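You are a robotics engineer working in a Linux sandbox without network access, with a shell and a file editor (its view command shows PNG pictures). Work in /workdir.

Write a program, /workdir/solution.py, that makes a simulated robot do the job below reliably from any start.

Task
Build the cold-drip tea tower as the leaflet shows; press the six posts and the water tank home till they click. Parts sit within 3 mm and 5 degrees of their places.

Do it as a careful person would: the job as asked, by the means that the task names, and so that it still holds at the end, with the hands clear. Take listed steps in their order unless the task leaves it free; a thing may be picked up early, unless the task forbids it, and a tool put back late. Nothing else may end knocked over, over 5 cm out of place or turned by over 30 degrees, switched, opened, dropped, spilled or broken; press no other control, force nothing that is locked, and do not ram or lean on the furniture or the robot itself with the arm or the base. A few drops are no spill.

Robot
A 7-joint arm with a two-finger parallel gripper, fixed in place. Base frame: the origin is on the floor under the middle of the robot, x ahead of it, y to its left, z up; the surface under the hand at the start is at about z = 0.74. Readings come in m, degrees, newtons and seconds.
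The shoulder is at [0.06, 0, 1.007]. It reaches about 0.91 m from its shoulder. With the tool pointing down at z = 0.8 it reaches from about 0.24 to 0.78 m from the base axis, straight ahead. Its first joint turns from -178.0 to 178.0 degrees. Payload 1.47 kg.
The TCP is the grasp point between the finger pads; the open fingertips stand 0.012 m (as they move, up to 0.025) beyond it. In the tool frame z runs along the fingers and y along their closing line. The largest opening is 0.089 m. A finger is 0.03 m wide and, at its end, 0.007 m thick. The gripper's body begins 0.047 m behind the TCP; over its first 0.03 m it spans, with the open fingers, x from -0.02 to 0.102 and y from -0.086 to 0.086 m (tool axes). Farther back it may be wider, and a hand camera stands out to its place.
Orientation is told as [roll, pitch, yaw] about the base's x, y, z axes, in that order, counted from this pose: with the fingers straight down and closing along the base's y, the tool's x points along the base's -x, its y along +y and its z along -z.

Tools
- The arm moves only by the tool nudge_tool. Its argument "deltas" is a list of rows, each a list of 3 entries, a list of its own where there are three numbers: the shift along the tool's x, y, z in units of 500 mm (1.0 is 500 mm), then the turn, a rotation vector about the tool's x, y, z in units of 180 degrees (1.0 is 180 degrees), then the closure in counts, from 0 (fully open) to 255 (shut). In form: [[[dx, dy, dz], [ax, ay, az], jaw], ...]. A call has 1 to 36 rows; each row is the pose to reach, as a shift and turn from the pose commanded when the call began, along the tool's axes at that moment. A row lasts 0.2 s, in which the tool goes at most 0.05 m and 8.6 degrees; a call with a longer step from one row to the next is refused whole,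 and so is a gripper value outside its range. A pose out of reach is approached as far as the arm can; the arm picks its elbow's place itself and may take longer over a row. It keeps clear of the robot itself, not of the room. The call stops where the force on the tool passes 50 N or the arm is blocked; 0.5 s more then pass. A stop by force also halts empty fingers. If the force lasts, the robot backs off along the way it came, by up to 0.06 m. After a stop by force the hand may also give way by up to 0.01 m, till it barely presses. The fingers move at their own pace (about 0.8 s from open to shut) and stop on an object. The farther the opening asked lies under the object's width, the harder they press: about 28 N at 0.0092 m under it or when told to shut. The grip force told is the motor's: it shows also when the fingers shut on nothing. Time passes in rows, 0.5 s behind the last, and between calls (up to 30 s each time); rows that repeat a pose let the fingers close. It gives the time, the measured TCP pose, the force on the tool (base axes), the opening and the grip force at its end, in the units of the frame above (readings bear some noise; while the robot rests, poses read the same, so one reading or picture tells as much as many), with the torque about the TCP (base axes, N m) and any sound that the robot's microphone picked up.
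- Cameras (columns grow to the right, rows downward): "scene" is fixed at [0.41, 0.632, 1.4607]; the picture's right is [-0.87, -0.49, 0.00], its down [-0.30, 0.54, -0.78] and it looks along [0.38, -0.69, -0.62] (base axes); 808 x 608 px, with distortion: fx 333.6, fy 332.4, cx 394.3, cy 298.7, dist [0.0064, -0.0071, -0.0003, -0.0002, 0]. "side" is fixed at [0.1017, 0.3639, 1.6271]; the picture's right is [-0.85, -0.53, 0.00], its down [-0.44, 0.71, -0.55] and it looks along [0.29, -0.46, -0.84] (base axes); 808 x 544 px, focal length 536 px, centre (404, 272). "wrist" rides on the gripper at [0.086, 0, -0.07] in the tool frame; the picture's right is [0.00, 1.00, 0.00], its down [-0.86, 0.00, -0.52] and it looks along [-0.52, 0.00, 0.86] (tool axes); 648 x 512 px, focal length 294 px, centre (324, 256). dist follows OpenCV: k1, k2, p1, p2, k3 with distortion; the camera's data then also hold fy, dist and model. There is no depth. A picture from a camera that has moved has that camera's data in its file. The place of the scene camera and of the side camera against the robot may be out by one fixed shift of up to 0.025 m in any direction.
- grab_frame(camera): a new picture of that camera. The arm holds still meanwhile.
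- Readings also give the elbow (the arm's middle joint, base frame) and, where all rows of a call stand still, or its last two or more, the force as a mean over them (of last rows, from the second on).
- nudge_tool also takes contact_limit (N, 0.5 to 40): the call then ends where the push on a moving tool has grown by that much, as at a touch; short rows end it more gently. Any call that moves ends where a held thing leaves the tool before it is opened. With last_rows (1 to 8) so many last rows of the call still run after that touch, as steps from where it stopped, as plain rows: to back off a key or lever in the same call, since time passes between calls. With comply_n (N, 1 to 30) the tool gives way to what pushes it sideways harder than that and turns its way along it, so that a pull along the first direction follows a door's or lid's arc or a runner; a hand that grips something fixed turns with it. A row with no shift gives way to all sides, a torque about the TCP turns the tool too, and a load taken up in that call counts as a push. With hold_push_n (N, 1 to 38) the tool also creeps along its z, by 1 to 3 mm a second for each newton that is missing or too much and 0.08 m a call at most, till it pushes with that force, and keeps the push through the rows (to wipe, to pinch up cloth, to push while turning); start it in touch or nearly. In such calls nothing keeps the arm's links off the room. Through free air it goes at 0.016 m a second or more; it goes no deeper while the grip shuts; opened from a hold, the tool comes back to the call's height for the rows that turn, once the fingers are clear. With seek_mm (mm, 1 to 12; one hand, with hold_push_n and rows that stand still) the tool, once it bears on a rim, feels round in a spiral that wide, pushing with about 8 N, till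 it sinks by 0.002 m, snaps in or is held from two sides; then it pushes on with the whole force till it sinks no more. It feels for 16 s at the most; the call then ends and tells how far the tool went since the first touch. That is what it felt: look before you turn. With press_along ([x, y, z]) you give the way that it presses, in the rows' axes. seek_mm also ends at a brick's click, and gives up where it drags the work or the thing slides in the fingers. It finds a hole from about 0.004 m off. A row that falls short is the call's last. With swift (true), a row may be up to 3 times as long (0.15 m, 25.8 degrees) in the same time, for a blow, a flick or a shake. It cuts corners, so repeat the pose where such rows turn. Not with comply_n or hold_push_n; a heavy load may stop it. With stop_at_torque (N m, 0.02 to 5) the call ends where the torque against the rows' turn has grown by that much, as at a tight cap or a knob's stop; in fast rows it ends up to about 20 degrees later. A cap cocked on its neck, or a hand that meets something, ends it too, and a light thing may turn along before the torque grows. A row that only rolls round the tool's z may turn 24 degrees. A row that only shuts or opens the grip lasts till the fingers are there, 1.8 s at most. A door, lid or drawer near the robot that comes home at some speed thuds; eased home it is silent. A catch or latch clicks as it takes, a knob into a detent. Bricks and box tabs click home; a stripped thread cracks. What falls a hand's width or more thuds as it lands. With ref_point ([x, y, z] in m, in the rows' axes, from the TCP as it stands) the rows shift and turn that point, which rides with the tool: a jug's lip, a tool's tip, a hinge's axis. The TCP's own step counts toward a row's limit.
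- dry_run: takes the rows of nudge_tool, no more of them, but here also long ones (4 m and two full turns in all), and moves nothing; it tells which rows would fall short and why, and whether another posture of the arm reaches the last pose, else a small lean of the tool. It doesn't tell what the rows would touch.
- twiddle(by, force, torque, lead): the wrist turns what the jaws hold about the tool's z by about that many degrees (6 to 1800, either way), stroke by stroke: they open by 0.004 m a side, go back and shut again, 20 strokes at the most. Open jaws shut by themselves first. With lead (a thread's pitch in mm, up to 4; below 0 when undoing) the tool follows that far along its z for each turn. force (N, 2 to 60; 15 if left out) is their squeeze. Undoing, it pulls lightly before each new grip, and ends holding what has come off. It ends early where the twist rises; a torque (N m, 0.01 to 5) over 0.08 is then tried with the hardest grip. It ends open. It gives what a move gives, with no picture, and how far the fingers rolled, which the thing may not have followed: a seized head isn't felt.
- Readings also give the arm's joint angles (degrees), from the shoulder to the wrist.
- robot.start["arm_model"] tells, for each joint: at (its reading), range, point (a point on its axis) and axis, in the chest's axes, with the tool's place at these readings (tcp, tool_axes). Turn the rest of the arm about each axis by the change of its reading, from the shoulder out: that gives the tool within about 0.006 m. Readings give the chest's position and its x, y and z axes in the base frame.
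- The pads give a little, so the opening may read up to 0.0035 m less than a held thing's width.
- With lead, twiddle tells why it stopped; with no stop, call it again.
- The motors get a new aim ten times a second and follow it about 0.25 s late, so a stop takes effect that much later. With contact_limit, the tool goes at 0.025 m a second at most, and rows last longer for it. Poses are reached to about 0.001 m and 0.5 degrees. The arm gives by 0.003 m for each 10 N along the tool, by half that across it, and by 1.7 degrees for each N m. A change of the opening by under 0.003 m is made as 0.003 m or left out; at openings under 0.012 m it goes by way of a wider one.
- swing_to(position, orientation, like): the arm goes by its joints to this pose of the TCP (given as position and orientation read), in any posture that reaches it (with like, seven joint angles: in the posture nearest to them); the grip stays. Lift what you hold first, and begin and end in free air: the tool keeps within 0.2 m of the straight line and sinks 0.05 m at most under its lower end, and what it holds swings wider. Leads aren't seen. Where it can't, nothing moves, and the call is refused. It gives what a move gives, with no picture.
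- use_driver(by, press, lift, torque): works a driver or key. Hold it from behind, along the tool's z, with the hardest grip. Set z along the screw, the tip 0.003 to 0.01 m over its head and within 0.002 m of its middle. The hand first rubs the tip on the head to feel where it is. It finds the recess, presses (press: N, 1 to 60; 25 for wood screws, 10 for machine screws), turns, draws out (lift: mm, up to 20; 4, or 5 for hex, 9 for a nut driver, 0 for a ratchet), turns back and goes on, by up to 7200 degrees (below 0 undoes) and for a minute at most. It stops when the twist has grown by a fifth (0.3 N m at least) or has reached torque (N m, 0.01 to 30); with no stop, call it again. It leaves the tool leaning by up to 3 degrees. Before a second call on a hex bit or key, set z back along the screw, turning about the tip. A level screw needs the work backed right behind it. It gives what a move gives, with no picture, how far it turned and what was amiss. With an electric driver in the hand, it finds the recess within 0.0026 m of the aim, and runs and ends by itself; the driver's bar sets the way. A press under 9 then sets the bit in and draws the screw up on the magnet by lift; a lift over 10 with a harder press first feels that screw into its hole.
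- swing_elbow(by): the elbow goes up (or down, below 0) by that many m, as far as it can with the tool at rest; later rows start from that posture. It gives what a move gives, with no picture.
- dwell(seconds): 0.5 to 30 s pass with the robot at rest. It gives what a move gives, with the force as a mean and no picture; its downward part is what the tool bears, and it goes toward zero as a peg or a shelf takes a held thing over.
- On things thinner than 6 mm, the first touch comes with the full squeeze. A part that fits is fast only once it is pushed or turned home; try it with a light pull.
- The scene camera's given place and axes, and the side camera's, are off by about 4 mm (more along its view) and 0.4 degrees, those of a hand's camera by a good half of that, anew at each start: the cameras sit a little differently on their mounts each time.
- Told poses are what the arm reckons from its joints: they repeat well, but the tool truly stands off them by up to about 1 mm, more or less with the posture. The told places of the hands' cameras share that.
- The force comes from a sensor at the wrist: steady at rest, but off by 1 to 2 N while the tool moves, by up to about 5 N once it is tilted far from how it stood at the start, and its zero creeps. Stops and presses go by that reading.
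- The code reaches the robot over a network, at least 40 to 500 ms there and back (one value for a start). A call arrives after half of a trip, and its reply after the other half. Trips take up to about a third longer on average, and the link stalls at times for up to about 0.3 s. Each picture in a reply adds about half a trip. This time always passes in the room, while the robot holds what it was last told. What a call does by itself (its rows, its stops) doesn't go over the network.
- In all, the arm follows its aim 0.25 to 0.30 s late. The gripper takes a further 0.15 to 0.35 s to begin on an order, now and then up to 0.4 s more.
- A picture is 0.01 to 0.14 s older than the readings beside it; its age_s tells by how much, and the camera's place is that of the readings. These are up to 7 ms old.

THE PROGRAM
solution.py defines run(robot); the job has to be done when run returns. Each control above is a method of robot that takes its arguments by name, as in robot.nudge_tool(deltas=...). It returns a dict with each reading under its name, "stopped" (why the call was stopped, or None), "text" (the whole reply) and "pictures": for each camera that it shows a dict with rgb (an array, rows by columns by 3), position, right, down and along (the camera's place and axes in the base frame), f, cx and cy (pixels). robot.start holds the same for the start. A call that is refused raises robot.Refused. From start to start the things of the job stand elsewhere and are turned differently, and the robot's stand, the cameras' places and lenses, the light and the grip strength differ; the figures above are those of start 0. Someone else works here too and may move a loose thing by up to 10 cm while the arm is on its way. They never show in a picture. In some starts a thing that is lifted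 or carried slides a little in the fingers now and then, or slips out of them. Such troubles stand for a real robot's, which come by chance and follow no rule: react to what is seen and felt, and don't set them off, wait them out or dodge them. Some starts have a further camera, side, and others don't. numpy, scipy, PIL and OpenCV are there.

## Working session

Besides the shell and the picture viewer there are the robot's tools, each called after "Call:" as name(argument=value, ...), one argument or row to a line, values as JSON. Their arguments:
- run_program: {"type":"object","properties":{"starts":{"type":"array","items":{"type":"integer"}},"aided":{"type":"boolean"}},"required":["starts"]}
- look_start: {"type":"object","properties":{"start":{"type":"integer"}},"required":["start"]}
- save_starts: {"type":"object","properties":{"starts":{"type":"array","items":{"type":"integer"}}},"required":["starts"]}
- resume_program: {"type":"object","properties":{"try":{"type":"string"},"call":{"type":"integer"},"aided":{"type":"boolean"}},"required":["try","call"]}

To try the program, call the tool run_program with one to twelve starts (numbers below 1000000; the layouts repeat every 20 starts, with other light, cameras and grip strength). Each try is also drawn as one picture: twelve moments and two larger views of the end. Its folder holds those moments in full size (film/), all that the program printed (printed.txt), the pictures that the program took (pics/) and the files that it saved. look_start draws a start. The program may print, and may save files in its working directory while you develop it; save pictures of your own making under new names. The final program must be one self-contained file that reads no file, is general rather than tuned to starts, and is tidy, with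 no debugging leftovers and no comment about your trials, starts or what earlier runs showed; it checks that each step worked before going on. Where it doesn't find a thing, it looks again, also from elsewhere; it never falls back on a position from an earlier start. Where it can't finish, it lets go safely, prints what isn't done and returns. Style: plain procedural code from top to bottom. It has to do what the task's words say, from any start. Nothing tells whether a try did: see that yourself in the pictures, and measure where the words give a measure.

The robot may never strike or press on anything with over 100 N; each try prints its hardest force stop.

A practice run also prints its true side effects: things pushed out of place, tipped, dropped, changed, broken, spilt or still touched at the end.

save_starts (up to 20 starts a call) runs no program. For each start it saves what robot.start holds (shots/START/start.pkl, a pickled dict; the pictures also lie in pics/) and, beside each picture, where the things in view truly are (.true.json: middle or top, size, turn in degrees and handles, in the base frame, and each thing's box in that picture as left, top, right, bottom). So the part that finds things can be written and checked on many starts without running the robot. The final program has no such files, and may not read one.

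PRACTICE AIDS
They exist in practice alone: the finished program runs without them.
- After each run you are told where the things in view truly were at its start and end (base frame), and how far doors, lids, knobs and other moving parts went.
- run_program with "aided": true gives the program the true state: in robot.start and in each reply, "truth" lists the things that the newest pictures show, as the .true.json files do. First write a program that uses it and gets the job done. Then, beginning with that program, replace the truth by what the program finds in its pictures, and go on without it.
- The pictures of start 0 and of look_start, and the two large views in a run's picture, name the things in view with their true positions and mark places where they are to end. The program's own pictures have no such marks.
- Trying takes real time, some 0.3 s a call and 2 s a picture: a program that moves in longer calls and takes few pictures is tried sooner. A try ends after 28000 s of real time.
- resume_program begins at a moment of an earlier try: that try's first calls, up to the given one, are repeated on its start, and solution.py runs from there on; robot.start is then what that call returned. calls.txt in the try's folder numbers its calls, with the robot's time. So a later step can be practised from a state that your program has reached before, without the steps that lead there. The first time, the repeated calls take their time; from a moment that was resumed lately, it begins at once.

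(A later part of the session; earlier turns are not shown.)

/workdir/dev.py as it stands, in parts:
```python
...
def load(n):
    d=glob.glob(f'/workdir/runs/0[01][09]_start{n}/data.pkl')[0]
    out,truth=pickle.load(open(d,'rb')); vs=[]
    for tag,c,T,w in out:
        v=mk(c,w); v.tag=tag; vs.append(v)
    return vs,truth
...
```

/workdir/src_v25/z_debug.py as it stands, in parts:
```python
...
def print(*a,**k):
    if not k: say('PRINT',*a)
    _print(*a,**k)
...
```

```bash
cd /workdir; cat src/g_move.py; cat build.sh; cat src/z_debug.py; cat runs/030_start171/log.txt | head -150
```

```text
# ---------------------------------------------------------------- moving and looking

BACK = 55  # from how far the hand comes in


def note(reply):
    """Keeps the readings of a reply, and notices when the held part is gone."""
    S.tool = pose(1000 * np.array(reply["position"]))
    S.tool[:3, :3] = Rotation.from_euler("xyz", reply["orientation"], degrees=True).as_matrix() @ HAND_DOWN[:3, :3]
    S.q = np.array(reply["joint angles"])
    S.opening = 1000 * reply["opening"]
    S.clicked |= "snap" in str(reply.get("heard"))
    if S.held:
        S.held.pose = S.tool @ S.grip
        if S.opening < max(S.width - 7, S.width / 2):
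            give_up_grip()
    return reply


def give_up_grip():
    """The held part has slipped out: draws the hand back, and expects the part where it would have fallen."""
    part = S.held
    part.score = 0.0
    let_go(S.width + 10)
    if norm((part.pose - S.origin)[:2, 3]) < 10:
        part.pose = S.origin
    elif norm((part.pose - S.parts[0].pose)[:2, 3]) > 100:
        part.pose = pose((S.table - surface_of(part)[:, 2].min()) * UP) @ part.pose
    raise Trouble(f"the {part.kind} slipped out of the fingers")


def follow(changes, **options):
    """Takes the tool through poses, told from where it is now; tells why it was stopped, if it was."""
    rows = [[(change[:3, 3] / 500).tolist(), (turn_of(change) / 180).tolist(), S.jaw] for change in changes]
    return note(S.robot.nudge_tool(deltas=rows, **options))["stopped"]


def shares_of(change, step, rest=0):
    """How far a change of pose has got in each row, at no more than step per row and with rows of rest at the end."""
    count = int(np.clip(np.ceil(max(norm(change[:3, 3]) / step, norm(turn_of(change)) / 5)), 1, 36 - rest))
    return np.minimum(np.arange(1, count + rest + 1) / count, 1)[:, None]


def move(target, step=30.0, rest=0, **options):
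    """Moves the tool in a straight line."""
    change = inv(S.tool) @ target
    shares = shares_of(change, step, rest)
    return follow(pose(shares * change[:3, 3], shares * turn_of(change)), **options)


def set_jaw(opening):
    S.jaw = int(np.clip(255 * (1 - opening / FULL_OPENING), 0, 255))
    move(S.tool, rest=1)


def let_go(opening):
    """Opens the hand and draws it back."""
    S.held = None
    set_jaw(opening)
    move(S.tool @ pose(-BACK * UP), step=12)


def push(force, **options):
    """Pushes straight down with a force."""
    way = (-UP @ S.tool[:3, :3]).tolist()
    return move(S.tool, rest=5, hold_push_n=force, press_along=way, **options)


def settle(target):
    """Corrects what the arm fell short of the target."""
    for _ in range(4):
        off = inv(S.tool) @ target
        if norm(off[:3, 3]) < 0.35 and norm(turn_of(off)) < 0.25:
            break
        move(S.tool @ pose(0.7 * off[:3, 3], 0.7 * turn_of(off)))


def approach(target, way, stages, limit=6):
    """Feels its way to the target from the given distances along a direction; tells whether it touched something."""
    for distance in stages:
        stage = pose(distance * way) @ target
        if move(stage, step=max(1.5, norm(stage[:3, 3] - S.tool[:3, 3]) / 5), contact_limit=limit):
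            return True
    return False


def swing(q, halvings=3):
    """Moves the joints straight to q, in shorter swings where a long one is refused."""
    target = forward(q)[0]
    angles = Rotation.from_matrix((target @ HAND_DOWN)[:3, :3]).as_euler("xyz", degrees=True)
    try:
        reply = S.robot.swing_to(position=(target[:3, 3] / 1000).tolist(), orientation=angles.tolist(), like=q.tolist())
    except S.robot.Refused:
        if not halvings:
            raise
        swing((S.q + q) / 2, halvings - 1)
        return swing(q, halvings - 1)
    if note(reply)["stopped"]:
        raise Trouble("the arm was stopped on its way")


def carry_to(q):
    """Like swing, but at a gentle pace, unless the wrist gets too straight for that."""
    postures = S.q + shares_of(inv(S.tool) @ forward(q)[0], 20) * (q - S.q)
    if np.abs(postures[:, 5]).min() > 15:
        with suppress(S.robot.Refused):
            if follow(inv(S.tool) @ forward(postures)[0]):
                raise Trouble("the arm was stopped on its way")
            if np.abs(S.q - q).max() < 8:
                return
    swing(q)


def split(corners, step):
    """Postures along a path through the joint space, about step degrees apart."""
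    postures = []
    for start, end in zip(corners, corners[1:]):
        count = int(np.ceil(np.abs((end - start) / (1, 1, 1, 1, 1.5, 1.5, 3)).max() / step))
        postures += list(np.linspace(start, end, count + 1)[1:])
    return np.array(postures or corners[-1:])


def at_level(q, level):
    """The posture with the tool moved up or down to a level, and drawn in as far as that takes."""
    tool = forward(q)[0]
    inwards = -heading(bearing(tool[:3, 3] - S.shoulder))
    postures, reached = solve_from(pose((level - tool[2, 3]) * UP + np.arange(0, 300, 40)[:, None] * inwards) @ tool, q)
    return postures[reached.argmax()]


def raised(q, level):
    return q if forward(q)[0][2, 3] > level - 20 else at_level(q, level)


def sidestep(q):
    """The posture a little to that side where there is most room to go up."""
    tools = pose(60 * heading(np.arange(0.0, 360, 30)) + 15 * UP) @ forward(q)[0]
    postures, reached = solve_from(tools, q)
    column = pose(np.array([0, 50, 100])[:, None, None] * UP) @ tools
    costs = hand_cost(column, S.opening, others_than(S.held), 25, S.held).sum(0)
    return postures[(costs + 3 * BLOCKED * ~reached).argmin()]


def ways_between(start, end):
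    """Postures to go by: across at some level, by way of an easy posture, or across low and only then up."""
    levels = S.table + np.arange(105, 480, 45)
    starts, ends = ([raised(q, level) for level in levels] for q in (start, end))
    middle = np.array([(start[0] + end[0]) / 2, -15, 0, 85, 0, 85, (start[6] + end[6]) / 2])
    ways = [*zip(starts, ends)] + [(starts[k], middle, ends[k]) for k in (1, 4, 7)]
    length = norm((forward(end)[0] - forward(start)[0])[:2, 3])
    if S.held and length > 250:
        near = end + (start - end) * 190 / length
        ways += [(starts[k], at_level(near, levels[k]), raised(near, levels[high]), ends[high])
                 for k in range(3) for high in range(k + 1, 7, 2)]
    return ways


def path_cost(path):
    """Cost of a path for its length, its height, and for coming nearer to things than it must at its ends."""
    postures, parts = split([S.q, *path], 2), others_than(S.held)
    tools = forward(postures)[0]
    from_ends = np.minimum(norm(tools[:, :3, 3] - tools[0, :3, 3]), norm(tools[:, :3, 3] - tools[-1, :3, 3]))
    margins = np.minimum(from_ends / 5, 15)[:, None]
    crowded = hand_cost(tools, S.opening, parts, margins, S.held) + arm_cost(postures, parts)
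    unavoidable = np.maximum(np.minimum.accumulate(crowded), np.minimum.accumulate(crowded[::-1])[::-1])
    height = (tools[:, 2, 3].mean() - S.table) / (100 if S.held else 400)
    return (crowded - unavoidable).max() + 2 * (crowded > BLOCKED).sum() + len(postures) / 100 + height


def paths_to(goal):
    """Paths to a posture with their costs, the best first; in a tight spot they begin or end with a sidestep."""
    options = []
    for start, end in product((S.q, sidestep(S.q)), (goal, sidestep(goal))):
        paths = [split([S.q, start, *way, end, goal], 40) for way in ways_between(start, end)]
        options = sorted([*options, *zip(map(path_cost, paths), paths)], key=lambda option: option[0])
        if options[0][0] < 8:
            break
    return options


def travel(goal):
    """Takes the arm through free air to a posture, by the best way that the robot accepts."""
    for choice in range(3):
        cost, path = paths_to(goal)[choice]
        if cost > BLOCKED / 2:
            break
        with suppress(S.robot.Refused):
            for posture in path:
                (carry_to if S.held else swing)(posture)
            return
    raise Trouble("there is no free way for the arm")


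def snap():
    """A view from the hand's camera, once the arm has come to rest."""
    note(S.robot.dwell(seconds=0.5))
    return make_view(S.robot.grab_frame(camera="wrist")["pictures"]["wrist"], S.opening)


def survey():
    """Views of the whole bench, from three rings of places above it; other places after each failure."""
    places = [(side, 480, 450, 15) for side in np.linspace(-85, 105, 9)]
    places += [(side, 670, 420, 31) for side in np.linspace(95, -75, 8)]
    places += [(side, 400, 430, 0) for side in np.linspace(-70, 90, 6)]
    views = []
    for side, radius, height, tilt in places if S.q[0] < 10 else places[::-1]:
        side += (0, 8, -8, 4, -4)[S.failures % 5]
        camera = pose((*S.shoulder[:2], S.table + height) + radius * heading(side))
        q, cost = solve((camera @ spin(side + 180) @ pitch(tilt) @ HAND_DOWN @ pose(-WRIST_CAMERA[:3, 3]))[None])
        if cost[0] + hand_cost(forward(q)[0], S.opening, S.parts, 20)[0] < BLOCKED:
            try:
                travel(q[0])
            except Trouble:
                continue
            views.append(snap())
    return views


def look_at(point, parts, count=2, distance=220):
    """Close views of a point, from different sides and past the given parts."""
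    turns = (spin(np.arange(0.0, 360, 15))[:, None] @ pitch(np.arange(-30.0, 76, 15))).reshape(-1, 4, 4) @ HAND_DOWN
    sight = pitch(-20)[:3, 2]
    turns = np.vstack([turns @ pose(-far * sight - WRIST_CAMERA[:3, 3]) for far in (distance, distance + 70)])
    tools, rays = pose(point) @ turns, turns[:, :3, :3] @ sight
    q, costs = solve(tools)
    costs += ((angle_between(rays, -UP) - 32) / 20) ** 2 + norm(turns[:, :3, 3]) / 70
    costs += 3 * sight_cost(tools, point, parts)
    costs += hand_cost(tools, S.opening, others_than(S.held), 20, S.held) + arm_cost(q, others_than(S.held))
    views = []
    for _ in range(count + 3):
        best = (costs + np.abs((q - S.q) / (1, 1, 1, 1, 1, 1, 3)).max(1) / 100).argmin()
        if len(views) == count or costs[best] > BLOCKED:
            break
        try:
            travel(q[best])
            views.append(snap())
            if S.held:
                mask_out(views[-1], surface_of(S.held), 3)
        except Trouble:
            costs[best] = np.inf
        costs += 4 * np.maximum(0, 1 - angle_between(rays, rays[best]) / 55)
    return views
cd /workdir; cat src/[a-w]_*.py $1 > solution.py; python -m pyflakes solution.py 2>/dev/null; python -c "exec(open('solution.py').read())"


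import pickle, time, sys, traceback, os
LOG=[]; OUT=None; T0=time.time()
np.set_printoptions(precision=1,suppress=True,linewidth=200)
def say(*a): print('%4.0f'%(time.time()-T0),*a,file=OUT,flush=True)
def state(): return [(p.kind,p.pose,p.place) for p in S.parts]
def dump(): pickle.dump((LOG,[(p.kind,p.pose) for p in S.parts],S.mount_error,S.table),open('log.pkl','wb'))
CALLS=[0]; TRUTH={}
class Spy:
    def __init__(s,r): s.r=r; s.Refused=r.Refused; s.start=r.start
    def __getattr__(s,n):
        def f(**k):
            try: r=getattr(s.r,n)(**k)
            except s.Refused as e: say('   REFUSED',n,str(e)[:150],S.q.round(),np.round(k.get('like',0)),np.round(k.get('position',0),2)*1000); raise
            CALLS[0]+=1; S.last=r if 'force' in r else S.last
            if r.get('stopped') or r.get('heard'): say('   #%d'%CALLS[0],n,'stop:',str(r.get('stopped'))[:110],'| heard',r.get('heard'),'F',r.get('force'),'w',r.get('opening'),'at',np.round(r.get('position'),3)*1000,np.round(r.get('joint angles')) if 'asked' not in str(r.get('stopped')) else '')
            return r
        return f
def snap():
    note(S.robot.dwell(seconds=0.5)); r=S.robot.grab_frame(camera="wrist"); c=r["pictures"]["wrist"]
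    v=make_view(c,S.opening); v.n=len(LOG)
    LOG.append(({k:x for k,x in c.items() if k!='rgb'},cv2.imencode('.png',c['rgb'])[1],S.opening,state(),(S.held.kind,S.grip) if S.held else None,r.get('truth')))
    tr=r.get('truth') or []
    if isinstance(tr,dict): tr=tr.get('things',[])
    TRUTH['now']=tr
    for t in tr:
        if 'post' in t['name'] or 'centre' not in t: continue
        c=1000*np.array(t['centre']); o=TRUTH.get(t['name'])
        if o is not None and norm(o-c)>6 and c[2]<800 and not (S.held and S.held.kind==NAMES.get(t['name'])): say('   TRUTH moved',t['name'],o,c)
        TRUTH[t['name']]=c
    return v
NAMES={'tower foot':'foot','small carafe':'carafe','large oak shelf':'large shelf','amber brewing glass':'amber glass','steel infuser':'infuser','drip dish':'dish','small oak shelf':'small shelf','drip nozzle':'nozzle','tank lid':'lid','thick post':'thick post','thin post':'thin post','water tank':'tank'}
def err(p):
    ts=[t for t in TRUTH.get('now',[]) if NAMES.get(t['name'])==p.kind]
    if not ts: return ''
    e=p.shape.edges[:,0]; c=apply(p.pose,((e.min(0)+e.max(0))/2)[None])[0]
    t=min(ts,key=lambda t:norm(1000*np.array(t['centre'])-c))
    return 'ERR %s tilt %.0f/%s'%(c-1000*np.array(t['centre']),tilt_of(p.pose),t.get('tilt'))
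def wrap(name,after,before=lambda *a,**k:None):
    f=globals()[name]
    def g(*a,**k):
        b=before(*a,**k); r=f(*a,**k); after(b,r,*a,**k); return r
    globals()[name]=g
FITS=[]
wrap('refine',lambda b,r,*a,**k:FITS.append(r))
def six(T): return np.r_[T[:3,3],turn_of(T)]
wrap('inspect',lambda b,r,p,*a:say('inspect %s %.2f->%.2f moved %.1f tilt %.0f'%(p.kind,b[0],p.score,norm(b[1]-middle_of(p)),tilt_of(p.pose)),middle_of(p).round(),[x.n for x in r],err(p)),lambda p,*a:(p.score,middle_of(p)))
wrap('plan',lambda b,r,p,*a,**k:say('plan %s cost %.1f tilt %.0f open %.0f'%(p.kind,r.cost,180-tilt_of(r.grasp),r.opening),r.posture.round(),'' if r.rest is None else ('REST',r.rest[0][:3,3],tilt_of(r.rest[0]))))
wrap('take',lambda b,r,p,w,v:say(' took: v%d fit %.2f/%.2f shift'%(len(LOG)-1,FITS[-1],FITS[-2]),S.origin[:3,3]-w.start[:3,3],'w %.1f'%S.opening))
wrap('check_grip',lambda b,r,v:say(' grip v%d fits'%v.n,np.array(FITS[b[1]:b[1]+5])*10,'change',(S.grip[:3,3]-b[0][:3,3]),turn_of(S.grip@inv(b[0])),err(S.held)),lambda v:(S.grip,len(FITS)))
wrap('check_tower',lambda b,r,v,*a:say(' tower v%d'%v.n,r,'fits %.2f %.2f'%(FITS[-2],FITS[-1]),'change',S.parts[0].pose[:2,3]-b[:2,3],'%.2f'%turn_of(S.parts[0].pose@inv(b))[2],err(S.parts[0])),lambda *a:S.parts[0].pose)
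wrap('approach',lambda b,r,T,way,st,*a:say('  approach',np.array(st),r,'off',S.tool[:3,3]-T[:3,3],'%.1f'%norm(turn_of(inv(T)@S.tool)),'F',S.last['force']))
wrap('push',lambda b,r,f,**k:say('  push',f,k,'moved',S.tool[:3,3]-b,'F',S.last['force'],[l for l in S.last['text'].split('\n') if 'mm' in l or 'felt' in l or 'sank' in l] if k else ''),lambda *a,**k:S.tool[:3,3])
wrap('check_seat',lambda b,r,p,st,g,v:say(' seat',bool(r[0]),bool(r[1]),'fits %.2f %.2f'%(FITS[b],max(FITS[b+1:])),six(inv(g)@p.pose),err(p)),lambda *a:len(FITS))
wrap('carry_to',lambda b,r,q:np.abs(S.q-q).max()>5 and say('  carried, off',(S.q-q).round()))
wrap('swing',lambda b,r,q,*a:S.held and say('  swung',b.round(),q.round()),lambda *a:S.q)
< truncated lines 303-321 >
...tock
        def take_stock():
            global take_stock
            take_stock=stock
            for k,T,pl in d.pop('parts'): S.parts.append(make_part(k,T)); S.parts[-1].place=pl; S.parts[-1].score=.5
            for p in tower()[1:]: p.step=min((s for s in STEPS if s.kind==p.kind),key=lambda s:norm(s.place[:3,3]-p.place[:3,3]))
            S.__dict__.update(d); S.clutter=np.float32(S.clutter); S.in_doubt=False
        built=sum(p[2] is not None for p in d['parts'])-1; left=steps_left
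        def steps_left(): return left() if S.parts else STEPS[built:]
    try: _run(Spy(robot))
    except Exception: say(traceback.format_exc()); raise
    finally: dump()
    _print('real time %.0f'%(time.time()-T0))
 240 inspect thick post 0.51->0.49 moved 0.4 tilt 0 [302. 297. 806.] [27, 28] ERR [0.1 0.8 0.4] tilt 0/0
 297 inspect thick post 0.44->0.41 moved 0.4 tilt 0 [317. 247. 805.] [29, 30] ERR [-0.5  0.3  0. ] tilt 0/0
 320 inspect thick post 0.30->0.37 moved 54.1 tilt 0 [317. 247. 806.] [31, 32] ERR [-0.6  0.1  0.6] tilt 0/0
 348 inspect thick post 0.27->0.36 moved 46.2 tilt 39 [300. 241. 788.] [33, 34] ERR [-19.1  -7.  -17.6] tilt 39/0
 371 inspect thick post 0.25->0.34 moved 43.5 tilt 28 [329. 205. 792.] [35, 36] ERR [  5.   -7.3 -13.3] tilt 28/19
 435 inspect thick post 0.44->0.49 moved 0.5 tilt 0 [317. 247. 805.] [37, 38] ERR [-0.7  0.4  0. ] tilt 0/0
 487 inspect thin post 0.54->0.58 moved 0.4 tilt 0 [280. 181. 800.] [39, 40] ERR [-0.3  0.9  0.4] tilt 0/0
 551 inspect thin post 0.53->0.47 moved 0.4 tilt 0 [264. 230. 799.] [41, 42] ERR [0.3 0.5 0.2] tilt 0/0
 571 inspect thin post 0.50->0.54 moved 0.5 tilt 0 [248. 280. 799.] [43, 44] ERR [-0.7  1.   0.1] tilt 0/0
 619 inspect thin post 0.53->0.52 moved 0.7 tilt 0 [264. 230. 799.] [45, 46] ERR [-0.   0.4 -0.1] tilt 0/0
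 688 inspect tank 0.50->0.54 moved 0.6 tilt 90 [ 614. -341.  769.] [47, 48] ERR [ 0.1  1.7 -0.4] tilt 90/90
 725 inspect amber glass 0.51->0.53 moved 0.9 tilt 0 [296.  -3. 779.] [49, 50] ERR [ 0.1  0.8 -0.9] tilt 0/0
 764 inspect carafe 0.40->0.45 moved 0.9 tilt 0 [ 248. -131.  771.] [51, 52] ERR [-0.   0.7 -1. ] tilt 0/0
 769 stock table 739.3 [-3.3 -0.3  0.7  0.1 -0.1 -0.1] foot 0.60 large 0.64 small 0.68 lid 0.66 thick 0.49 thick 0.49 thin  0.58 thin  0.54 thin  0.52 infus 0.62 nozzl 0.70 tank 0.54 dish 0.76 amber 0.53 caraf 0.45
 769 == carafe (call 176)
 780 inspect carafe 0.45->0.43 moved 0.5 tilt 0 [ 248. -132.  772.] [53, 54] ERR [ 0.2  0.3 -0.7] tilt 0/0
 784 plan carafe cost 2.2 tilt 15 open 75 [-34. -13.  -0. 163.  -2.  45.  -3.] 
 793   approach [20  6  0] False off [-0.6  1.   0.6] 0.2 F [0.7, 0.6, 1.5]
 799  took: v55 fit 0.54/0.46 shift [-0.5  0.3  0.2] w 52.4
 805   carried, off [-7. -0.  7.  0.  1. -0. -1.]
 811   swung [ -8.  12.  15. 115. -15.  65. -37.] [  6.  12.  -0. 115. -12.  65. -40.]
 816  grip v56 fits [4.8 4.8 3.8 3.4 3.3] change [-0.2  0.3  0.2] [-0. -0.  0.] ERR [-0.2  0.1 -0.5] tilt 0/0
 816  tower v56 True fits 0.70 0.70 change [-0.4 -0.2] -0.02 ERR [-0.2  1.1 -0.7] tilt 0/0
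 819   approach [14] False off [-0.   0.4 13.6] 0.1 F [0.5, 0.8, -0.1]
 824  grip v57 fits [5.2 5.2 3.2 2.7 3.6] change [-0.2  0.1  0.1] [-0. -0.  0.] ERR [-1.2 -0.  -0. ] tilt 0/0
 824  tower v57 True fits 0.63 0.63 change [ 0.1 -0.1] -0.01 ERR [-0.1  0.9 -0.7] tilt 0/0
 824  to axis fit 0.57 [-0. -0.  0.]
 832   approach [8.  5.  2.5] False off [ 0.  -0.2  2.9] 0.2 F [1.2, -0.8, -0.1]
 836    #218 nudge_tool stop: stopped in row 3: the force on the tool changed by as much as was asked; the commanded pose now lies on the ro | heard None F [0.2, -0.4, 1.6] w 0.0524 at [524.   7. 804.] 
 836   approach [ 1.5 -2.  -7. ] True off [ 0.4 -0.1  0.2] 0.3 F [0.2, -0.4, 1.6]
 839    TRUTH moved small carafe [522.   4. 807.] [522.   4. 794.]
 839  tower v58 True fits 0.70 0.70 change [-0.1  0.3] -0.02 ERR [-0.1  1.3 -0.7] tilt 0/0
 840  seat True True fits 0.44 0.45 [ 0.3 -0.2 -0.   0.2 -0.3  0. ] ERR [-0.5  0.4 -0.7] tilt 0/0
 840 == thick post (call 222)
 847 plan thick post cost 2.0 tilt 15 open 43 [ 57.   2.  -0. 135. -14.  54. -39.] 
 861 inspect thick post 0.49->0.50 moved 0.3 tilt 0 [302. 297. 806.] [59, 60] ERR [-0.   0.9  0.1] tilt 0/0
 868 plan thick post cost 2.0 tilt 15 open 43 [ 57.   2.  -0. 135. -14.  54. -39.] 
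 880   approach [20  6  0] False off [-0.   0.3  0.3] 0.2 F [0.4, 0.4, 0.8]
 886  took: v61 fit 0.65/0.72 shift [-0.2  0.  -0.1] w 20.7
 892   carried, off [ 7. -0. -8.  1.  2. -1. -2.]
 894  grip v62 fits [5.8 5.8 6.9 4.  4.8] change [0.  0.1 0.2] [ 0.1  0.  -0. ] ERR [-0.1  0.7  0. ] tilt 0/0
 894  tower v62 True fits 0.61 0.66 change [-0.  -0.2] -0.11 ERR [-0.2  1.1 -0.7] tilt 0/0
 896   approach [17.2] False off [ 0.4  0.  16.8] 0.5 F [0.4, 0.7, 0.8]
 903  grip v63 fits [5.8 5.8 6.8 6.5 5.1] change [-0.   0.1  0.1] [ 0.  0. -0.] ERR [-0.1  0.5 -0.2] tilt 0/0
 903  tower v63 True fits 0.60 0.65 change [0.1 0.2] 0.03 ERR [-0.1  1.3 -0.7] tilt 0/0
 912   approach [11.2  8.2  4.1] False off [ 0.2 -0.1  3.8] 0.0 F [1.6, -0.5, 0.6]
 916    #261 nudge_tool stop: stopped in row 4: the force on the tool changed by as much as was asked; the commanded pose now lies on the ro | heard None F [1.3, -0.1, 1.6] w 0.0207 at [576.  48. 852.] 
 916   approach [ 3.1 -2.  -7. ] True off [-0.   0.2  1.3] 0.2 F [1.3, -0.1, 1.6]
 918   push 13.0 {} moved [ 1.2  0.7 -0.3] F [-0.8, -0.4, 11.6] 
 921    #263 nudge_tool stop: None | heard snap F [-5.9, -1.4, 20.1] w 0.0207 at [578.  48. 850.] [ 18.  21.  -8. 110. -14.  55. -63.]
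 921   push 20 {} moved [ 0.  -0.8 -1.2] F [-5.9, -1.4, 20.1] 
 923   push 2 {} moved [-0.7 -0.3  0. ] F [2.4, -0.9, 3.1] 
 927  tower v64 True fits 0.60 0.65 change [-0.   0.3] 0.18 ERR [-0.1  1.6 -0.7] tilt 0/0
 928  seat True True fits 0.51 0.50 [ 0.7  0.3 -1.   0.   0.4  0. ] ERR [-0.5  0.2 -0.8] tilt 0/0
 928 == thick post (call 268)
 935 plan thick post cost 1.6 tilt 15 open 43 [ 42.   1.   0. 136.   4.  58.  10.] 
 951 inspect thick post 0.49->0.49 moved 0.1 tilt 0 [317. 247. 806.] [65, 66] ERR [-0.7  0.5  0.1] tilt 0/0
 958 plan thick post cost 1.6 tilt 15 open 43 [ 42.   1.   0. 136.   4.  58.  10.] 
 970    #279 nudge_tool stop: stopped in row 6: the force on the tool changed by as much as was asked; the commanded pose now lies on the ro | heard None F [0.9, 0.8, 1.1] w 0.0435 at [326. 253. 876.] 
 970   approach [20  6  0] True off [ 6.7  4.5 28.3] 0.1 F [0.9, 0.8, 1.1]
 971 PRINT Trying again: the hand met something on its way to the thick post.
1081  find_tower [ 0.1 -0.1  0.1  0.   0.  -0. ]
1127 inspect thick post 0.37->0.43 moved 6.6 tilt 7 [323. 249. 807.] [94, 95] ERR [ 6.  -0.3  1.1] tilt 7/2
1166 inspect thick post 0.30->0.41 moved 14.3 tilt 18 [317. 218. 805.] [96, 97] ERR [-4.7  2.4 -0.5] tilt 18/23
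1171 stock table 739.3 [-3.3 -0.3  0.7  0.1 -0.1 -0.1] foot 0.60 large 0.66 small 0.67 lid 0.68 thick 0.50 thin  0.55 thin  0.55 thin  0.52 infus 0.63 nozzl 0.73 tank 0.50 dish 0.77 amber 0.53 caraf 0.43 thick 0.43
1171 == thick post (call 381)
1188 inspect thick post 0.43->0.44 moved 0.5 tilt 8 [324. 248. 807.] [98, 99] ERR [ 6.3 -0.7  1.1] tilt 8/2
1196 plan thick post cost 2.3 tilt 15 open 43 [ 41.  -8.   0. 147.  10.  44.  63.] 
1206    #392 nudge_tool stop: stopped in row 6: the force on the tool changed by as much as was asked; the commanded pose now lies on the ro | heard None F [0.3, -0.4, 1.2] w 0.0435 at [324. 247. 879.] 
1206   approach [20  6  0] True off [ 3.  -1.6 30.5] 0.0 F [0.3, -0.4, 1.2]
1209 PRINT Trying again: the hand met something on its way to the thick post.
1299  find_tower [-0.  -0.1  0.  -0.   0.  -0. ]
1340 inspect thick post 0.47->0.54 moved 0.3 tilt 7 [319. 253. 806.] [127, 128] ERR [-0.   1.3 -0. ] tilt 7/7
1385 inspect thick post 0.28->0.40 moved 46.1 tilt 22 [319. 217. 796.] [129, 130] ERR [-4.2 -0.7 -9.1] tilt 22/26
1401 inspect thick post 0.25->0.53 moved 50.1 tilt 26 [322. 219. 805.] [131, 132] ERR [-1.   1.3  0.3] tilt 26/26
1405 stock table 739.3 [-3.3 -0.3  0.7  0.1 -0.1 -0.1] foot 0.60 large 0.61 small 0.67 lid 0.69 thick 0.50 thin  0.55 thin  0.56 thin  0.52 infus 0.61 nozzl 0.69 tank 0.51 dish 0.79 amber 0.53 caraf 0.43 thick 0.54 thick 0.53
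1405 == thick post (call 497)
1421 inspect thick post 0.53->0.48 moved 0.6 tilt 25 [323. 219. 806.] [133, 134] ERR [-0.7  1.3  0.8] tilt 25/26
1436 plan thick post cost 121.3 tilt 45 open 43 [ 27.  12.   0. 133.  16.  60.  53.] ('REST', array([334.6, 445. , 749.7]), np.float64(89.99999999999999))
1436 PRINT Trying again: there is no way to take the thick post.
1546  find_tower [ 0.1 -0.  -0.1 -0.  -0.   0. ]
1592 inspect thick post 0.46->0.50 moved 0.3 tilt 7 [319. 253. 807.] [161, 162] ERR [0.1 1.2 0.2] tilt 7/7
1643 inspect thick post 0.31->0.44 moved 61.2 tilt 14 [304. 232. 804.] [163, 164] ERR [-18.4  13.   -0.1] tilt 14/26
1648 stock table 739.3 [-3.3 -0.3  0.7  0.1 -0.1 -0.1] foot 0.60 large 0.64 small 0.67 lid 0.67 thick 0.50 thin  0.55 thin  0.51 thin  0.52 infus 0.63 nozzl 0.72 tank 0.49 dish 0.79 amber 0.52 caraf 0.43 thick 0.50 thick 0.44
1648 == thick post (call 604)
1663 inspect thick post 0.44->0.41 moved 12.9 tilt 19 [314. 223. 804.] [165, 166] ERR [-9.3  4.8 -0.4] tilt 19/26
1674 plan thick post cost 123.1 tilt 45 open 43 [ 23.  12.   0. 136.  28.  60.  51.] ('REST', array([334.6, 445. , 749.7]), np.float64(89.99999999999999))
1674 PRINT Trying again: there is no way to take the thick post.
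1674 == thick post (call 611)
1693 inspect thick post 0.41->0.49 moved 6.2 tilt 23 [319. 220. 805.] [167, 168] ERR [-4.2  1.9  0.3] tilt 23/26
1706 plan thick post cost 122.1 tilt 30 open 43 [ 33.  -2.   0. 150.  12.  40.  82.] ('REST', array([334.6, 445. , 749.7]), np.float64(89.99999999999999))
1706 PRINT Trying again: there is no way to take the thick post.
1706 == thick post (call 617)
1724 inspect thick post 0.49->0.52 moved 3.7 tilt 26 [323. 219. 805.] [169, 170] ERR [-0.8  1.   0.3] tilt 26/26
1737 plan thick post cost 120.9 tilt 45 open 43 [ 26.   6.   0. 140.  21.  53.  56.] ('REST', array([334.6, 445. , 749.7]), np.float64(89.99999999999999))
1737 PRINT Trying again: there is no way to take the thick post.
1840  find_tower [-0.1  0.1  0.1  0.   0.  -0. ]
1881 inspect thick post 0.46->0.48 moved 0.4 tilt 7 [319. 253. 807.] [197, 198] ERR [0.2 1.2 0. ] tilt 7/7
1917 inspect thick post 0.28->0.41 moved 47.3 tilt 21 [319. 217. 794.] [199, 200] ERR [ -4.2  -1.1 -10.6] tilt 21/26
1921 stock table 739.3 [-3.3 -0.3  0.7  0.1 -0.1 -0.1] foot 0.60 large 0.65 small 0.67 lid 0.68 thick 0.50 thin  0.55 thin  0.53 thin  0.53 infus 0.63 nozzl 0.73 tank 0.49 dish 0.77 amber 0.53 caraf 0.43 thick 0.48 thick 0.41
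1922 == thick post (call 724)
1931 plan thick post cost 13.8 tilt 45 open 43 [ 62.  35.  -2. 107. -21.  86. -20.] 
1950 inspect thick post 0.48->0.43 moved 0.4 tilt 7 [319. 253. 806.] [201, 202] ERR [-0.2  1.2 -0.1] tilt 7/7
1961 plan thick post cost 17.7 tilt 45 open 43 [ 62.  35.  -2. 107. -21.  86. -20.] 
1977   approach [20  6  0] False off [ 0.2  0.2 -0.8] 0.1 F [1.4, 0.6, -0.1]
1985  took: v203 fit 0.65/0.70 shift [ 0.1 -1.2  0.1] w 20.7
1996   swung [ 44.  -5. -10.  92. -43. 111. -72.] [ 33.  -5.   0.  92. -42. 110. -72.]
1996   carried, off [10.  0. -9. -0. -1.  1.  1.]
2001   swung [ 37.  13.  -9. 132. -45.  64. -38.] [ 29.  13.  -1. 131. -46.  65. -37.]
2004  grip v204 fits [7.  7.  6.6 5.7 5.8] change [-0.2  0.1 -0.2] [ 0. -0. -0.] ERR [0.1 0.1 0.8] tilt 0/0
2004  tower v204 True fits 0.53 0.49 change [-0.  -0.3] -0.04 ERR [-0.   1.2 -0.7] tilt 0/0
2006   approach [17.2] False off [ 0.6 -0.1 17.3] 0.1 F [1.3, 0.6, -0.5]
2012  grip v205 fits [6.9 6.9 6.6 5.7 5.8] change [0. 0. 0.] [ 0.  0. -0.] ERR [ 0.3 -0.5  0.3] tilt 0/0
2012  tower v205 True fits 0.51 0.47 change [0.2 0.1] -0.22 ERR [ 0.2  1.3 -0.7] tilt 0/0
2019    #767 nudge_tool stop: stopped in row 3: the force on the tool changed by as much as was asked; the commanded pose now lies on the ro | heard None F [1.2, 0.9, 0.5] w 0.0207 at [457.  53. 804.] 
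2019   approach [11.2  8.2  4.1] True off [-0.4  0.1 11.1] 0.2 F [1.2, 0.9, 0.5]
2022   push 10 {} moved [ 0.2  0.3 -0.1] F [-1.3, -0.1, 8.6] 
2024   push 1 {} moved [ 0.  -0.1  0. ] F [1.5, 0.5, 0.3] 
2033    #776 nudge_tool stop: stopped in row 3: the force on the tool changed by as much as was asked; the commanded pose now lies on the ro | heard None F [1.5, 0.8, -0.1] w 0.0207 at [457.  55. 804.] 
2033   approach [11.2  8.2  4.1] True off [-0.1  0.2 11. ] 0.2 F [1.5, 0.8, -0.1]
2035   push 10 {} moved [ 0.4  0.  -0.1] F [-1.3, 0.1, 7.8] 
2037   push 1 {} moved [-0.1  0.   0.1] F [0.6, 0.4, 2.5] 
2048   approach [11.2  8.2  4.1] False off [-0.  -0.2  4.2] 0.3 F [1.4, 0.3, -0.4]
2052    #788 nudge_tool stop: stopped in row 4: the force on the tool changed by as much as was asked; the commanded pose now lies on the ro | heard None F [0.9, 0.3, -0.3] w 0.0207 at [457.  51. 795.] 
2052   approach [ 3.1 -2.  -7. ] True off [-0.  -0.2  1.3] 0.1 F [0.9, 0.3, -0.3]
2055   push 13.0 {} moved [ 0.3  0.2 -0.5] F [-3.4, -0.6, 12.5] 
2057    #790 nudge_tool stop: None | heard snap F [-5.1, -0.9, 18.0] w 0.0207 at [458.  51. 793.] [ 29.  19.  -2. 130. -49.  62. -33.]
2057   push 20 {} moved [-0.1  0.  -1.2] F [-5.1, -0.9, 18.0] 
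2060   push 2 {} moved [-0.1 -0.1  0.2] F [-0.3, 0.0, 2.3] 
2064  tower v206 True fits 0.56 0.46 change [-0.4 -0.1] -1.13 ERR [-0.2  0.2 -0.7] tilt 0/0
2064  seat True True fits 0.83 0.86 [ 1.2 -0.8  0.5 -0.   1.2 -0. ] ERR [-0.5  0.   0.6] tilt 1/0
2064 == thick post (call 795)
2081 inspect thick post 0.41->0.42 moved 11.8 tilt 20 [313. 221. 803.] [207, 208] ERR [-6.5  4.1 -1.4] tilt 20/27
2082 == thick post (call 801)
2089 plan thick post cost 1.8 tilt 15 open 43 [ 49.   4.  -0. 133. -10.  65.  41.] 
2107 inspect thick post 0.42->0.50 moved 7.5 tilt 27 [319. 218. 805.] [209, 210] ERR [-0.4  0.7  0.2] tilt 27/27
2115 plan thick post cost 1.7 tilt 15 open 43 [ 53.   3.  -0. 135. -17.  64.  50.] 
2128   approach [20  6  0] False off [-0.1 -0.5  0.4] 0.2 F [0.9, 0.4, 0.6]
2135  took: v211 fit 0.77/0.69 shift [-0.1 -0.2 -0.1] w 20.7
2140   swung [ 26.   3.  -6. 125.   1.  66.  53.] [ 15.   3.   5. 125.  -0.  66.  54.]
2140   carried, off [ 11.  -0. -11.   0.   1.  -0.  -1.]
2143   swung [ 26.  -3.  -5. 109.  -0.  88.  54.] [ 15.  -3.   5. 109.   0.  88.  54.]
2143   carried, off [ 11.   0. -10.   0.  -1.   0.   0.]
2147   swung [  7.   2. -22. 105.  16.  78.  66.] [-15.   3.   0. 104.  14.  79.  66.]
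2151  grip v212 fits [7.3 7.1 7.9 6.8 4.1] change [ 0.4  0.4 -0. ] [-0.1  0.3  0. ] ERR [-0.1  1.4  0.2] tilt 1/1
2151  tower v212 True fits 0.67 0.68 change [0.2 0.5] 1.42 ERR [ 0.1  0.7 -0.7] tilt 0/0
2153   approach [17.2] False off [ 0.2  0.2 17.3] 0.2 F [0.7, -0.2, 1.2]
2156  grip v213 fits [7.1 7.1 8.1 6.6 7.8] change [0.  0.  0.1] [-0.   0.2  0. ] ERR [-0.3  1.   0.5] tilt 0/0
2156  tower v213 True fits 0.67 0.66 change [-0.3 -0.2] -0.02 ERR [-0.2  0.5 -0.7] tilt 0/0
2164   approach [11.2  8.2  4.1] False off [ 0.4 -0.6  4.1] 0.2 F [1.4, -0.3, 1.2]
```

```bash
cd /workdir; export OMP_NUM_THREADS=1 OPENBLAS_NUM_THREADS=1; cat > u60.py <<'E'
import pickle,sys,numpy as np
LOG=pickle.load(open('runs/030_start171/log.pkl','rb'))[0]
for n,l in enumerate(LOG[:58]):
    tr=l[5] or []
    if isinstance(tr,dict): tr=tr.get('things',[])
    ps=[(np.round(1000*np.array(t['centre'])).tolist(),t.get('tilt')) for t in tr if t['name']=='thick post']
    print(n,np.round(1000*np.array(l[0]['position'])),ps)
E
python u60.py; ls runs/030_start171; grep -n -i "thick" runs/030_start171/*.txt | grep -v log.txt | head
```

```text
0 [  60.  400. 1170.] [([302.0, 296.0, 808.0], 0), ([318.0, 247.0, 808.0], 0), ([324.0, 213.0, 808.0], 19)]
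1 [ 271.  340. 1170.] [([302.0, 296.0, 808.0], 0), ([318.0, 247.0, 808.0], 0), ([324.0, 213.0, 808.0], 19)]
2 [ 419.  176. 1170.] [([302.0, 296.0, 808.0], 0), ([318.0, 247.0, 808.0], 0), ([324.0, 213.0, 808.0], 19)]
3 [ 457.  -40. 1170.] [([302.0, 296.0, 808.0], 0), ([318.0, 247.0, 808.0], 0), ([324.0, 213.0, 808.0], 19)]
4 [ 375. -245. 1170.] [([302.0, 296.0, 808.0], 0), ([318.0, 247.0, 808.0], 0), ([324.0, 213.0, 808.0], 19)]
5 [ 196. -374. 1170.] [([302.0, 296.0, 808.0], 0), ([318.0, 247.0, 808.0], 0), ([324.0, 213.0, 808.0], 19)]
6 [ 233. -646. 1160.] [([302.0, 296.0, 808.0], 0), ([318.0, 247.0, 808.0], 0), ([324.0, 213.0, 808.0], 19)]
7 [ 484. -517. 1160.] [([302.0, 296.0, 808.0], 0), ([318.0, 247.0, 808.0], 0), ([324.0, 213.0, 808.0], 19)]
8 [ 659. -298. 1159.] [([302.0, 296.0, 808.0], 0), ([318.0, 247.0, 808.0], 0), ([324.0, 213.0, 808.0], 19)]
9 [ 729.  -26. 1160.] [([302.0, 296.0, 808.0], 0), ([318.0, 247.0, 808.0], 0), ([324.0, 213.0, 808.0], 19)]
10 [ 680.  251. 1160.] [([302.0, 296.0, 808.0], 0), ([318.0, 247.0, 808.0], 0), ([324.0, 213.0, 808.0], 19)]
11 [ 522.  485. 1160.] [([302.0, 296.0, 808.0], 0), ([318.0, 247.0, 808.0], 0), ([324.0, 213.0, 808.0], 19)]
12 [ 282.  632. 1160.] [([302.0, 296.0, 808.0], 0), ([318.0, 247.0, 808.0], 0), ([324.0, 213.0, 808.0], 19)]
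13 [   2.  668. 1160.] [([302.0, 296.0, 808.0], 0), ([318.0, 247.0, 808.0], 0), ([324.0, 213.0, 808.0], 19)]
14 [ -64.  464. 1190.] [([302.0, 296.0, 808.0], 0), ([318.0, 247.0, 808.0], 0), ([324.0, 213.0, 808.0], 19)]
15 [ 132.  474. 1190.] [([302.0, 296.0, 808.0], 0), ([318.0, 247.0, 808.0], 0), ([324.0, 213.0, 808.0], 19)]
16 [ 317.  405. 1190.] [([302.0, 296.0, 808.0], 0), ([318.0, 247.0, 808.0], 0), ([324.0, 213.0, 808.0], 19)]
17 [ 458.  267. 1190.] [([302.0, 296.0, 808.0], 0), ([318.0, 247.0, 808.0], 0), ([324.0, 213.0, 808.0], 19)]
18 [ 532.   84. 1190.] [([302.0, 296.0, 808.0], 0), ([318.0, 247.0, 808.0], 0), ([324.0, 213.0, 808.0], 19)]
19 [ 525. -113. 1190.] [([302.0, 296.0, 808.0], 0), ([318.0, 247.0, 808.0], 0), ([324.0, 213.0, 808.0], 19)]
20 [ 441. -291. 1190.] [([302.0, 296.0, 808.0], 0), ([318.0, 247.0, 808.0], 0), ([324.0, 213.0, 808.0], 19)]
21 [ 291. -420. 1190.] [([302.0, 296.0, 808.0], 0), ([318.0, 247.0, 808.0], 0), ([324.0, 213.0, 808.0], 19)]
22 [ 102. -478. 1190.] [([302.0, 296.0, 808.0], 0), ([318.0, 247.0, 808.0], 0), ([324.0, 213.0, 808.0], 19)]
23 [ 561. -150.  972.] [([302.0, 296.0, 808.0], 0), ([318.0, 247.0, 808.0], 0), ([324.0, 213.0, 808.0], 19)]
24 [630. 110. 972.] [([302.0, 296.0, 808.0], 0), ([318.0, 247.0, 808.0], 0), ([324.0, 213.0, 808.0], 19)]
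25 [387.  78. 973.] [([302.0, 296.0, 808.0], 0), ([318.0, 247.0, 808.0], 0), ([324.0, 213.0, 808.0], 19)]
26 [ 375. -146.  925.] [([302.0, 296.0, 808.0], 0), ([318.0, 247.0, 808.0], 0), ([324.0, 213.0, 808.0], 19)]
27 [411. 235. 986.] [([302.0, 296.0, 808.0], 0), ([318.0, 247.0, 808.0], 0), ([324.0, 213.0, 808.0], 19)]
28 [302. 424. 986.] [([302.0, 296.0, 808.0], 0), ([318.0, 247.0, 808.0], 0), ([324.0, 213.0, 808.0], 19)]
29 [406. 337. 986.] [([302.0, 296.0, 808.0], 0), ([318.0, 247.0, 808.0], 0), ([324.0, 213.0, 808.0], 19)]
30 [380. 140. 986.] [([302.0, 296.0, 808.0], 0), ([318.0, 247.0, 808.0], 0), ([324.0, 213.0, 808.0], 19)]
31 [448. 118. 993.] [([302.0, 296.0, 808.0], 0), ([318.0, 247.0, 808.0], 0), ([324.0, 213.0, 808.0], 19)]
32 [375. 395. 993.] [([302.0, 296.0, 808.0], 0), ([318.0, 247.0, 808.0], 0), ([324.0, 213.0, 808.0], 19)]
33 [486. 307. 897.] [([302.0, 296.0, 808.0], 0), ([318.0, 247.0, 808.0], 0), ([324.0, 213.0, 808.0], 19)]
34 [280. 424. 992.] [([302.0, 296.0, 808.0], 0), ([318.0, 247.0, 808.0], 0), ([324.0, 213.0, 808.0], 19)]
35 [497. 271. 896.] [([302.0, 296.0, 808.0], 0), ([318.0, 247.0, 808.0], 0), ([324.0, 213.0, 808.0], 19)]
36 [291. 388. 993.] [([302.0, 296.0, 808.0], 0), ([318.0, 247.0, 808.0], 0), ([324.0, 213.0, 808.0], 19)]
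37 [285. 370. 986.] [([302.0, 296.0, 808.0], 0), ([318.0, 247.0, 808.0], 0), ([324.0, 213.0, 808.0], 19)]
38 [439. 215. 986.] [([302.0, 296.0, 808.0], 0), ([318.0, 247.0, 808.0], 0), ([324.0, 213.0, 808.0], 19)]
39 [401. 214. 980.] [([302.0, 296.0, 808.0], 0), ([318.0, 247.0, 808.0], 0), ([324.0, 213.0, 808.0], 19)]
40 [217. 291. 979.] [([302.0, 296.0, 808.0], 0), ([318.0, 247.0, 808.0], 0), ([324.0, 213.0, 808.0], 19)]
41 [201. 340. 980.] [([302.0, 296.0, 808.0], 0), ([318.0, 247.0, 808.0], 0), ([324.0, 213.0, 808.0], 19)]
42 [390. 232. 980.] [([302.0, 296.0, 808.0], 0), ([318.0, 247.0, 808.0], 0), ([324.0, 213.0, 808.0], 19)]
43 [370. 248. 980.] [([302.0, 296.0, 808.0], 0), ([318.0, 247.0, 808.0], 0), ([324.0, 213.0, 808.0], 19)]
44 [216. 402. 981.] [([302.0, 296.0, 808.0], 0), ([318.0, 247.0, 808.0], 0), ([324.0, 213.0, 808.0], 19)]
45 [264. 357. 981.] [([302.0, 296.0, 808.0], 0), ([318.0, 247.0, 808.0], 0), ([324.0, 213.0, 808.0], 19)]
46 [373. 169. 980.] [([302.0, 296.0, 808.0], 0), ([318.0, 247.0, 808.0], 0), ([324.0, 213.0, 808.0], 19)]
47 [ 647. -219.  948.] [([302.0, 296.0, 808.0], 0), ([318.0, 247.0, 808.0], 0), ([324.0, 213.0, 808.0], 19)]
48 [ 582. -463.  949.] [([302.0, 296.0, 808.0], 0), ([318.0, 247.0, 808.0], 0), ([324.0, 213.0, 808.0], 19)]
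49 [422.  -3. 960.] [([302.0, 296.0, 808.0], 0), ([318.0, 247.0, 808.0], 0), ([324.0, 213.0, 808.0], 19)]
50 [264. 119. 960.] [([302.0, 296.0, 808.0], 0), ([318.0, 247.0, 808.0], 0), ([324.0, 213.0, 808.0], 19)]
51 [ 374. -132.  952.] [([302.0, 296.0, 808.0], 0), ([318.0, 247.0, 808.0], 0), ([324.0, 213.0, 808.0], 19)]
52 [ 248. -257.  951.] [([302.0, 296.0, 808.0], 0), ([318.0, 247.0, 808.0], 0), ([324.0, 213.0, 808.0], 19)]
53 [ 280. -252.  951.] [([302.0, 296.0, 808.0], 0), ([318.0, 247.0, 808.0], 0), ([324.0, 213.0, 808.0], 19)]
54 [357. -68. 951.] [([302.0, 296.0, 808.0], 0), ([318.0, 247.0, 808.0], 0), ([324.0, 213.0, 808.0], 19)]
55 [ 350. -190.  888.] [([302.0, 296.0, 808.0], 0), ([318.0, 247.0, 808.0], 0), ([324.0, 213.0, 808.0], 19)]
56 [585.  86. 888.] [([302.0, 296.0, 808.0], 0), ([318.0, 247.0, 808.0], 0), ([324.0, 213.0, 808.0], 19)]
57 [586.  86. 863.] [([302.0, 296.0, 808.0], 0), ([318.0, 247.0, 808.0], 0), ([324.0, 213.0, 808.0], 19)]
calls.txt
film
film.png
log.pkl
log.txt
pics
printed.txt
solution.py
state1046.pkl
state1092.pkl
state1113.pkl
state1228.pkl
state1279.pkl
state1346.pkl
state1392.pkl
state1439.pkl
state1489.pkl
state176.pkl
state222.pkl
state268.pkl
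state381.pkl
state497.pkl
state604.pkl
state611.pkl
state617.pkl
state724.pkl
state795.pkl
state801.pkl
state850.pkl
state897.pkl
state943.pkl
state992.pkl
runs/030_start171/printed.txt:1:Trying again: the hand met something on its way to the thick post.
runs/030_start171/printed.txt:2:Trying again: the hand met something on its way to the thick post.
runs/030_start171/printed.txt:3:Trying again: there is no way to take the thick post.
runs/030_start171/printed.txt:4:Trying again: there is no way to take the thick post.
runs/030_start171/printed.txt:5:Trying again: there is no way to take the thick post.
runs/030_start171/printed.txt:6:Trying again: there is no way to take the thick post.
```

```bash
cd /workdir; head -12 runs/030_start171/calls.txt | cut -c1-400; ls runs/030_start171/film runs/030_start171/pics | head -30; grep -l "" runs/*start{11,31,51,71,91,111,131,151,1011}/log.pkl 2>/dev/null; ls shots | head -50
```

```text
1 1.9 s nudge_tool
2 3.7 s swing_to
3 5.5 s swing_to
4 7.6 s swing_to
5 8.8 s dwell
6 8.9 s grab_frame
7 11.5 s swing_to
8 12.7 s dwell
9 13.0 s grab_frame
10 14.8 s swing_to
11 16.1 s dwell
12 16.2 s grab_frame
runs/030_start171/film:
00_0s.png
01_48s.png
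02_104s.png
03_222s.png
04_429s.png
05_669s.png
06_939s.png
07_1273s.png
08_1584s.png
09_1950s.png
10_2400s.png
11_2884s.png

runs/030_start171/pics:
000_scene.json
000_scene.png
000_side.json
000_side.png
000_wrist.json
000_wrist.png
007_wrist.json
007_wrist.png
011_wrist.json
011_wrist.png
014_wrist.json
014_wrist.png
018_wrist.json
018_wrist.png
021_wrist.json
runs/018_start91/log.pkl
runs/020_start91/log.pkl
runs/024_start151/log.pkl
0
1
10
11
12
13
14
15
16
17
18
19
2
3
4
5
6
7
8
9
```

```bash
cd /workdir; export OMP_NUM_THREADS=1 OPENBLAS_NUM_THREADS=1; cat > u61.py <<'E'
import pickle,sys,numpy as np,cv2,json
for r in ('018_start91','020_start91','024_start151'):
    LOG=pickle.load(open(f'runs/{r}/log.pkl','rb'))[0]
    for n,l in enumerate(LOG[:2]):
        tr=l[5] or []
        if isinstance(tr,dict): tr=tr.get('things',[])
        ps=[(np.round(1000*np.array(t['centre'])).tolist(),t.get('tilt')) for t in tr if t['name']=='thick post']
        print(r,n,np.round(1000*np.array(l[0]['position'])),ps)
print(json.load(open('runs/030_start171/pics/000_wrist.json')))
ims=[cv2.imread('runs/030_start171/'+f) for f in ('pics/000_side.png','pics/000_scene.png','film/00_0s.png','film/01_48s.png')]
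ims=[cv2.resize(i,(800,560)) for i in ims]
cv2.imwrite('v/m.png',np.vstack([np.hstack(ims[:2]),np.hstack(ims[2:])]))
E
python u61.py
```

```text
018_start91 0 [ 102. -478. 1190.] [([302.0, 296.0, 808.0], 0), ([318.0, 247.0, 808.0], 0), ([333.0, 197.0, 808.0], 0)]
018_start91 1 [ 291. -420. 1190.] [([302.0, 296.0, 808.0], 0), ([318.0, 247.0, 808.0], 0), ([333.0, 197.0, 808.0], 0)]
020_start91 0 [ 103. -477. 1190.] [([302.0, 296.0, 808.0], 0), ([318.0, 247.0, 808.0], 0), ([333.0, 197.0, 808.0], 0)]
020_start91 1 [ 291. -420. 1190.] [([302.0, 296.0, 808.0], 0), ([318.0, 247.0, 808.0], 0), ([333.0, 197.0, 808.0], 0)]
024_start151 0 [ 102. -478. 1189.] [([302.0, 296.0, 808.0], 0), ([318.0, 247.0, 808.0], 0), ([333.0, 197.0, 808.0], 0)]
024_start151 1 [ 291. -420. 1190.] [([302.0, 296.0, 808.0], 0), ([318.0, 247.0, 808.0], 0), ([333.0, 197.0, 808.0], 0)]
{'position': [0.3754, -0.04, 1.0835], 'right': [-0.0013, 1.0, 0.0005], 'down': [0.8558, 0.0009, 0.5173], 'along': [0.5173, 0.0011, -0.8558], 'f': 294.3, 'cx': 324.0, 'cy': 256.0, 'age_s': 0.049}
```

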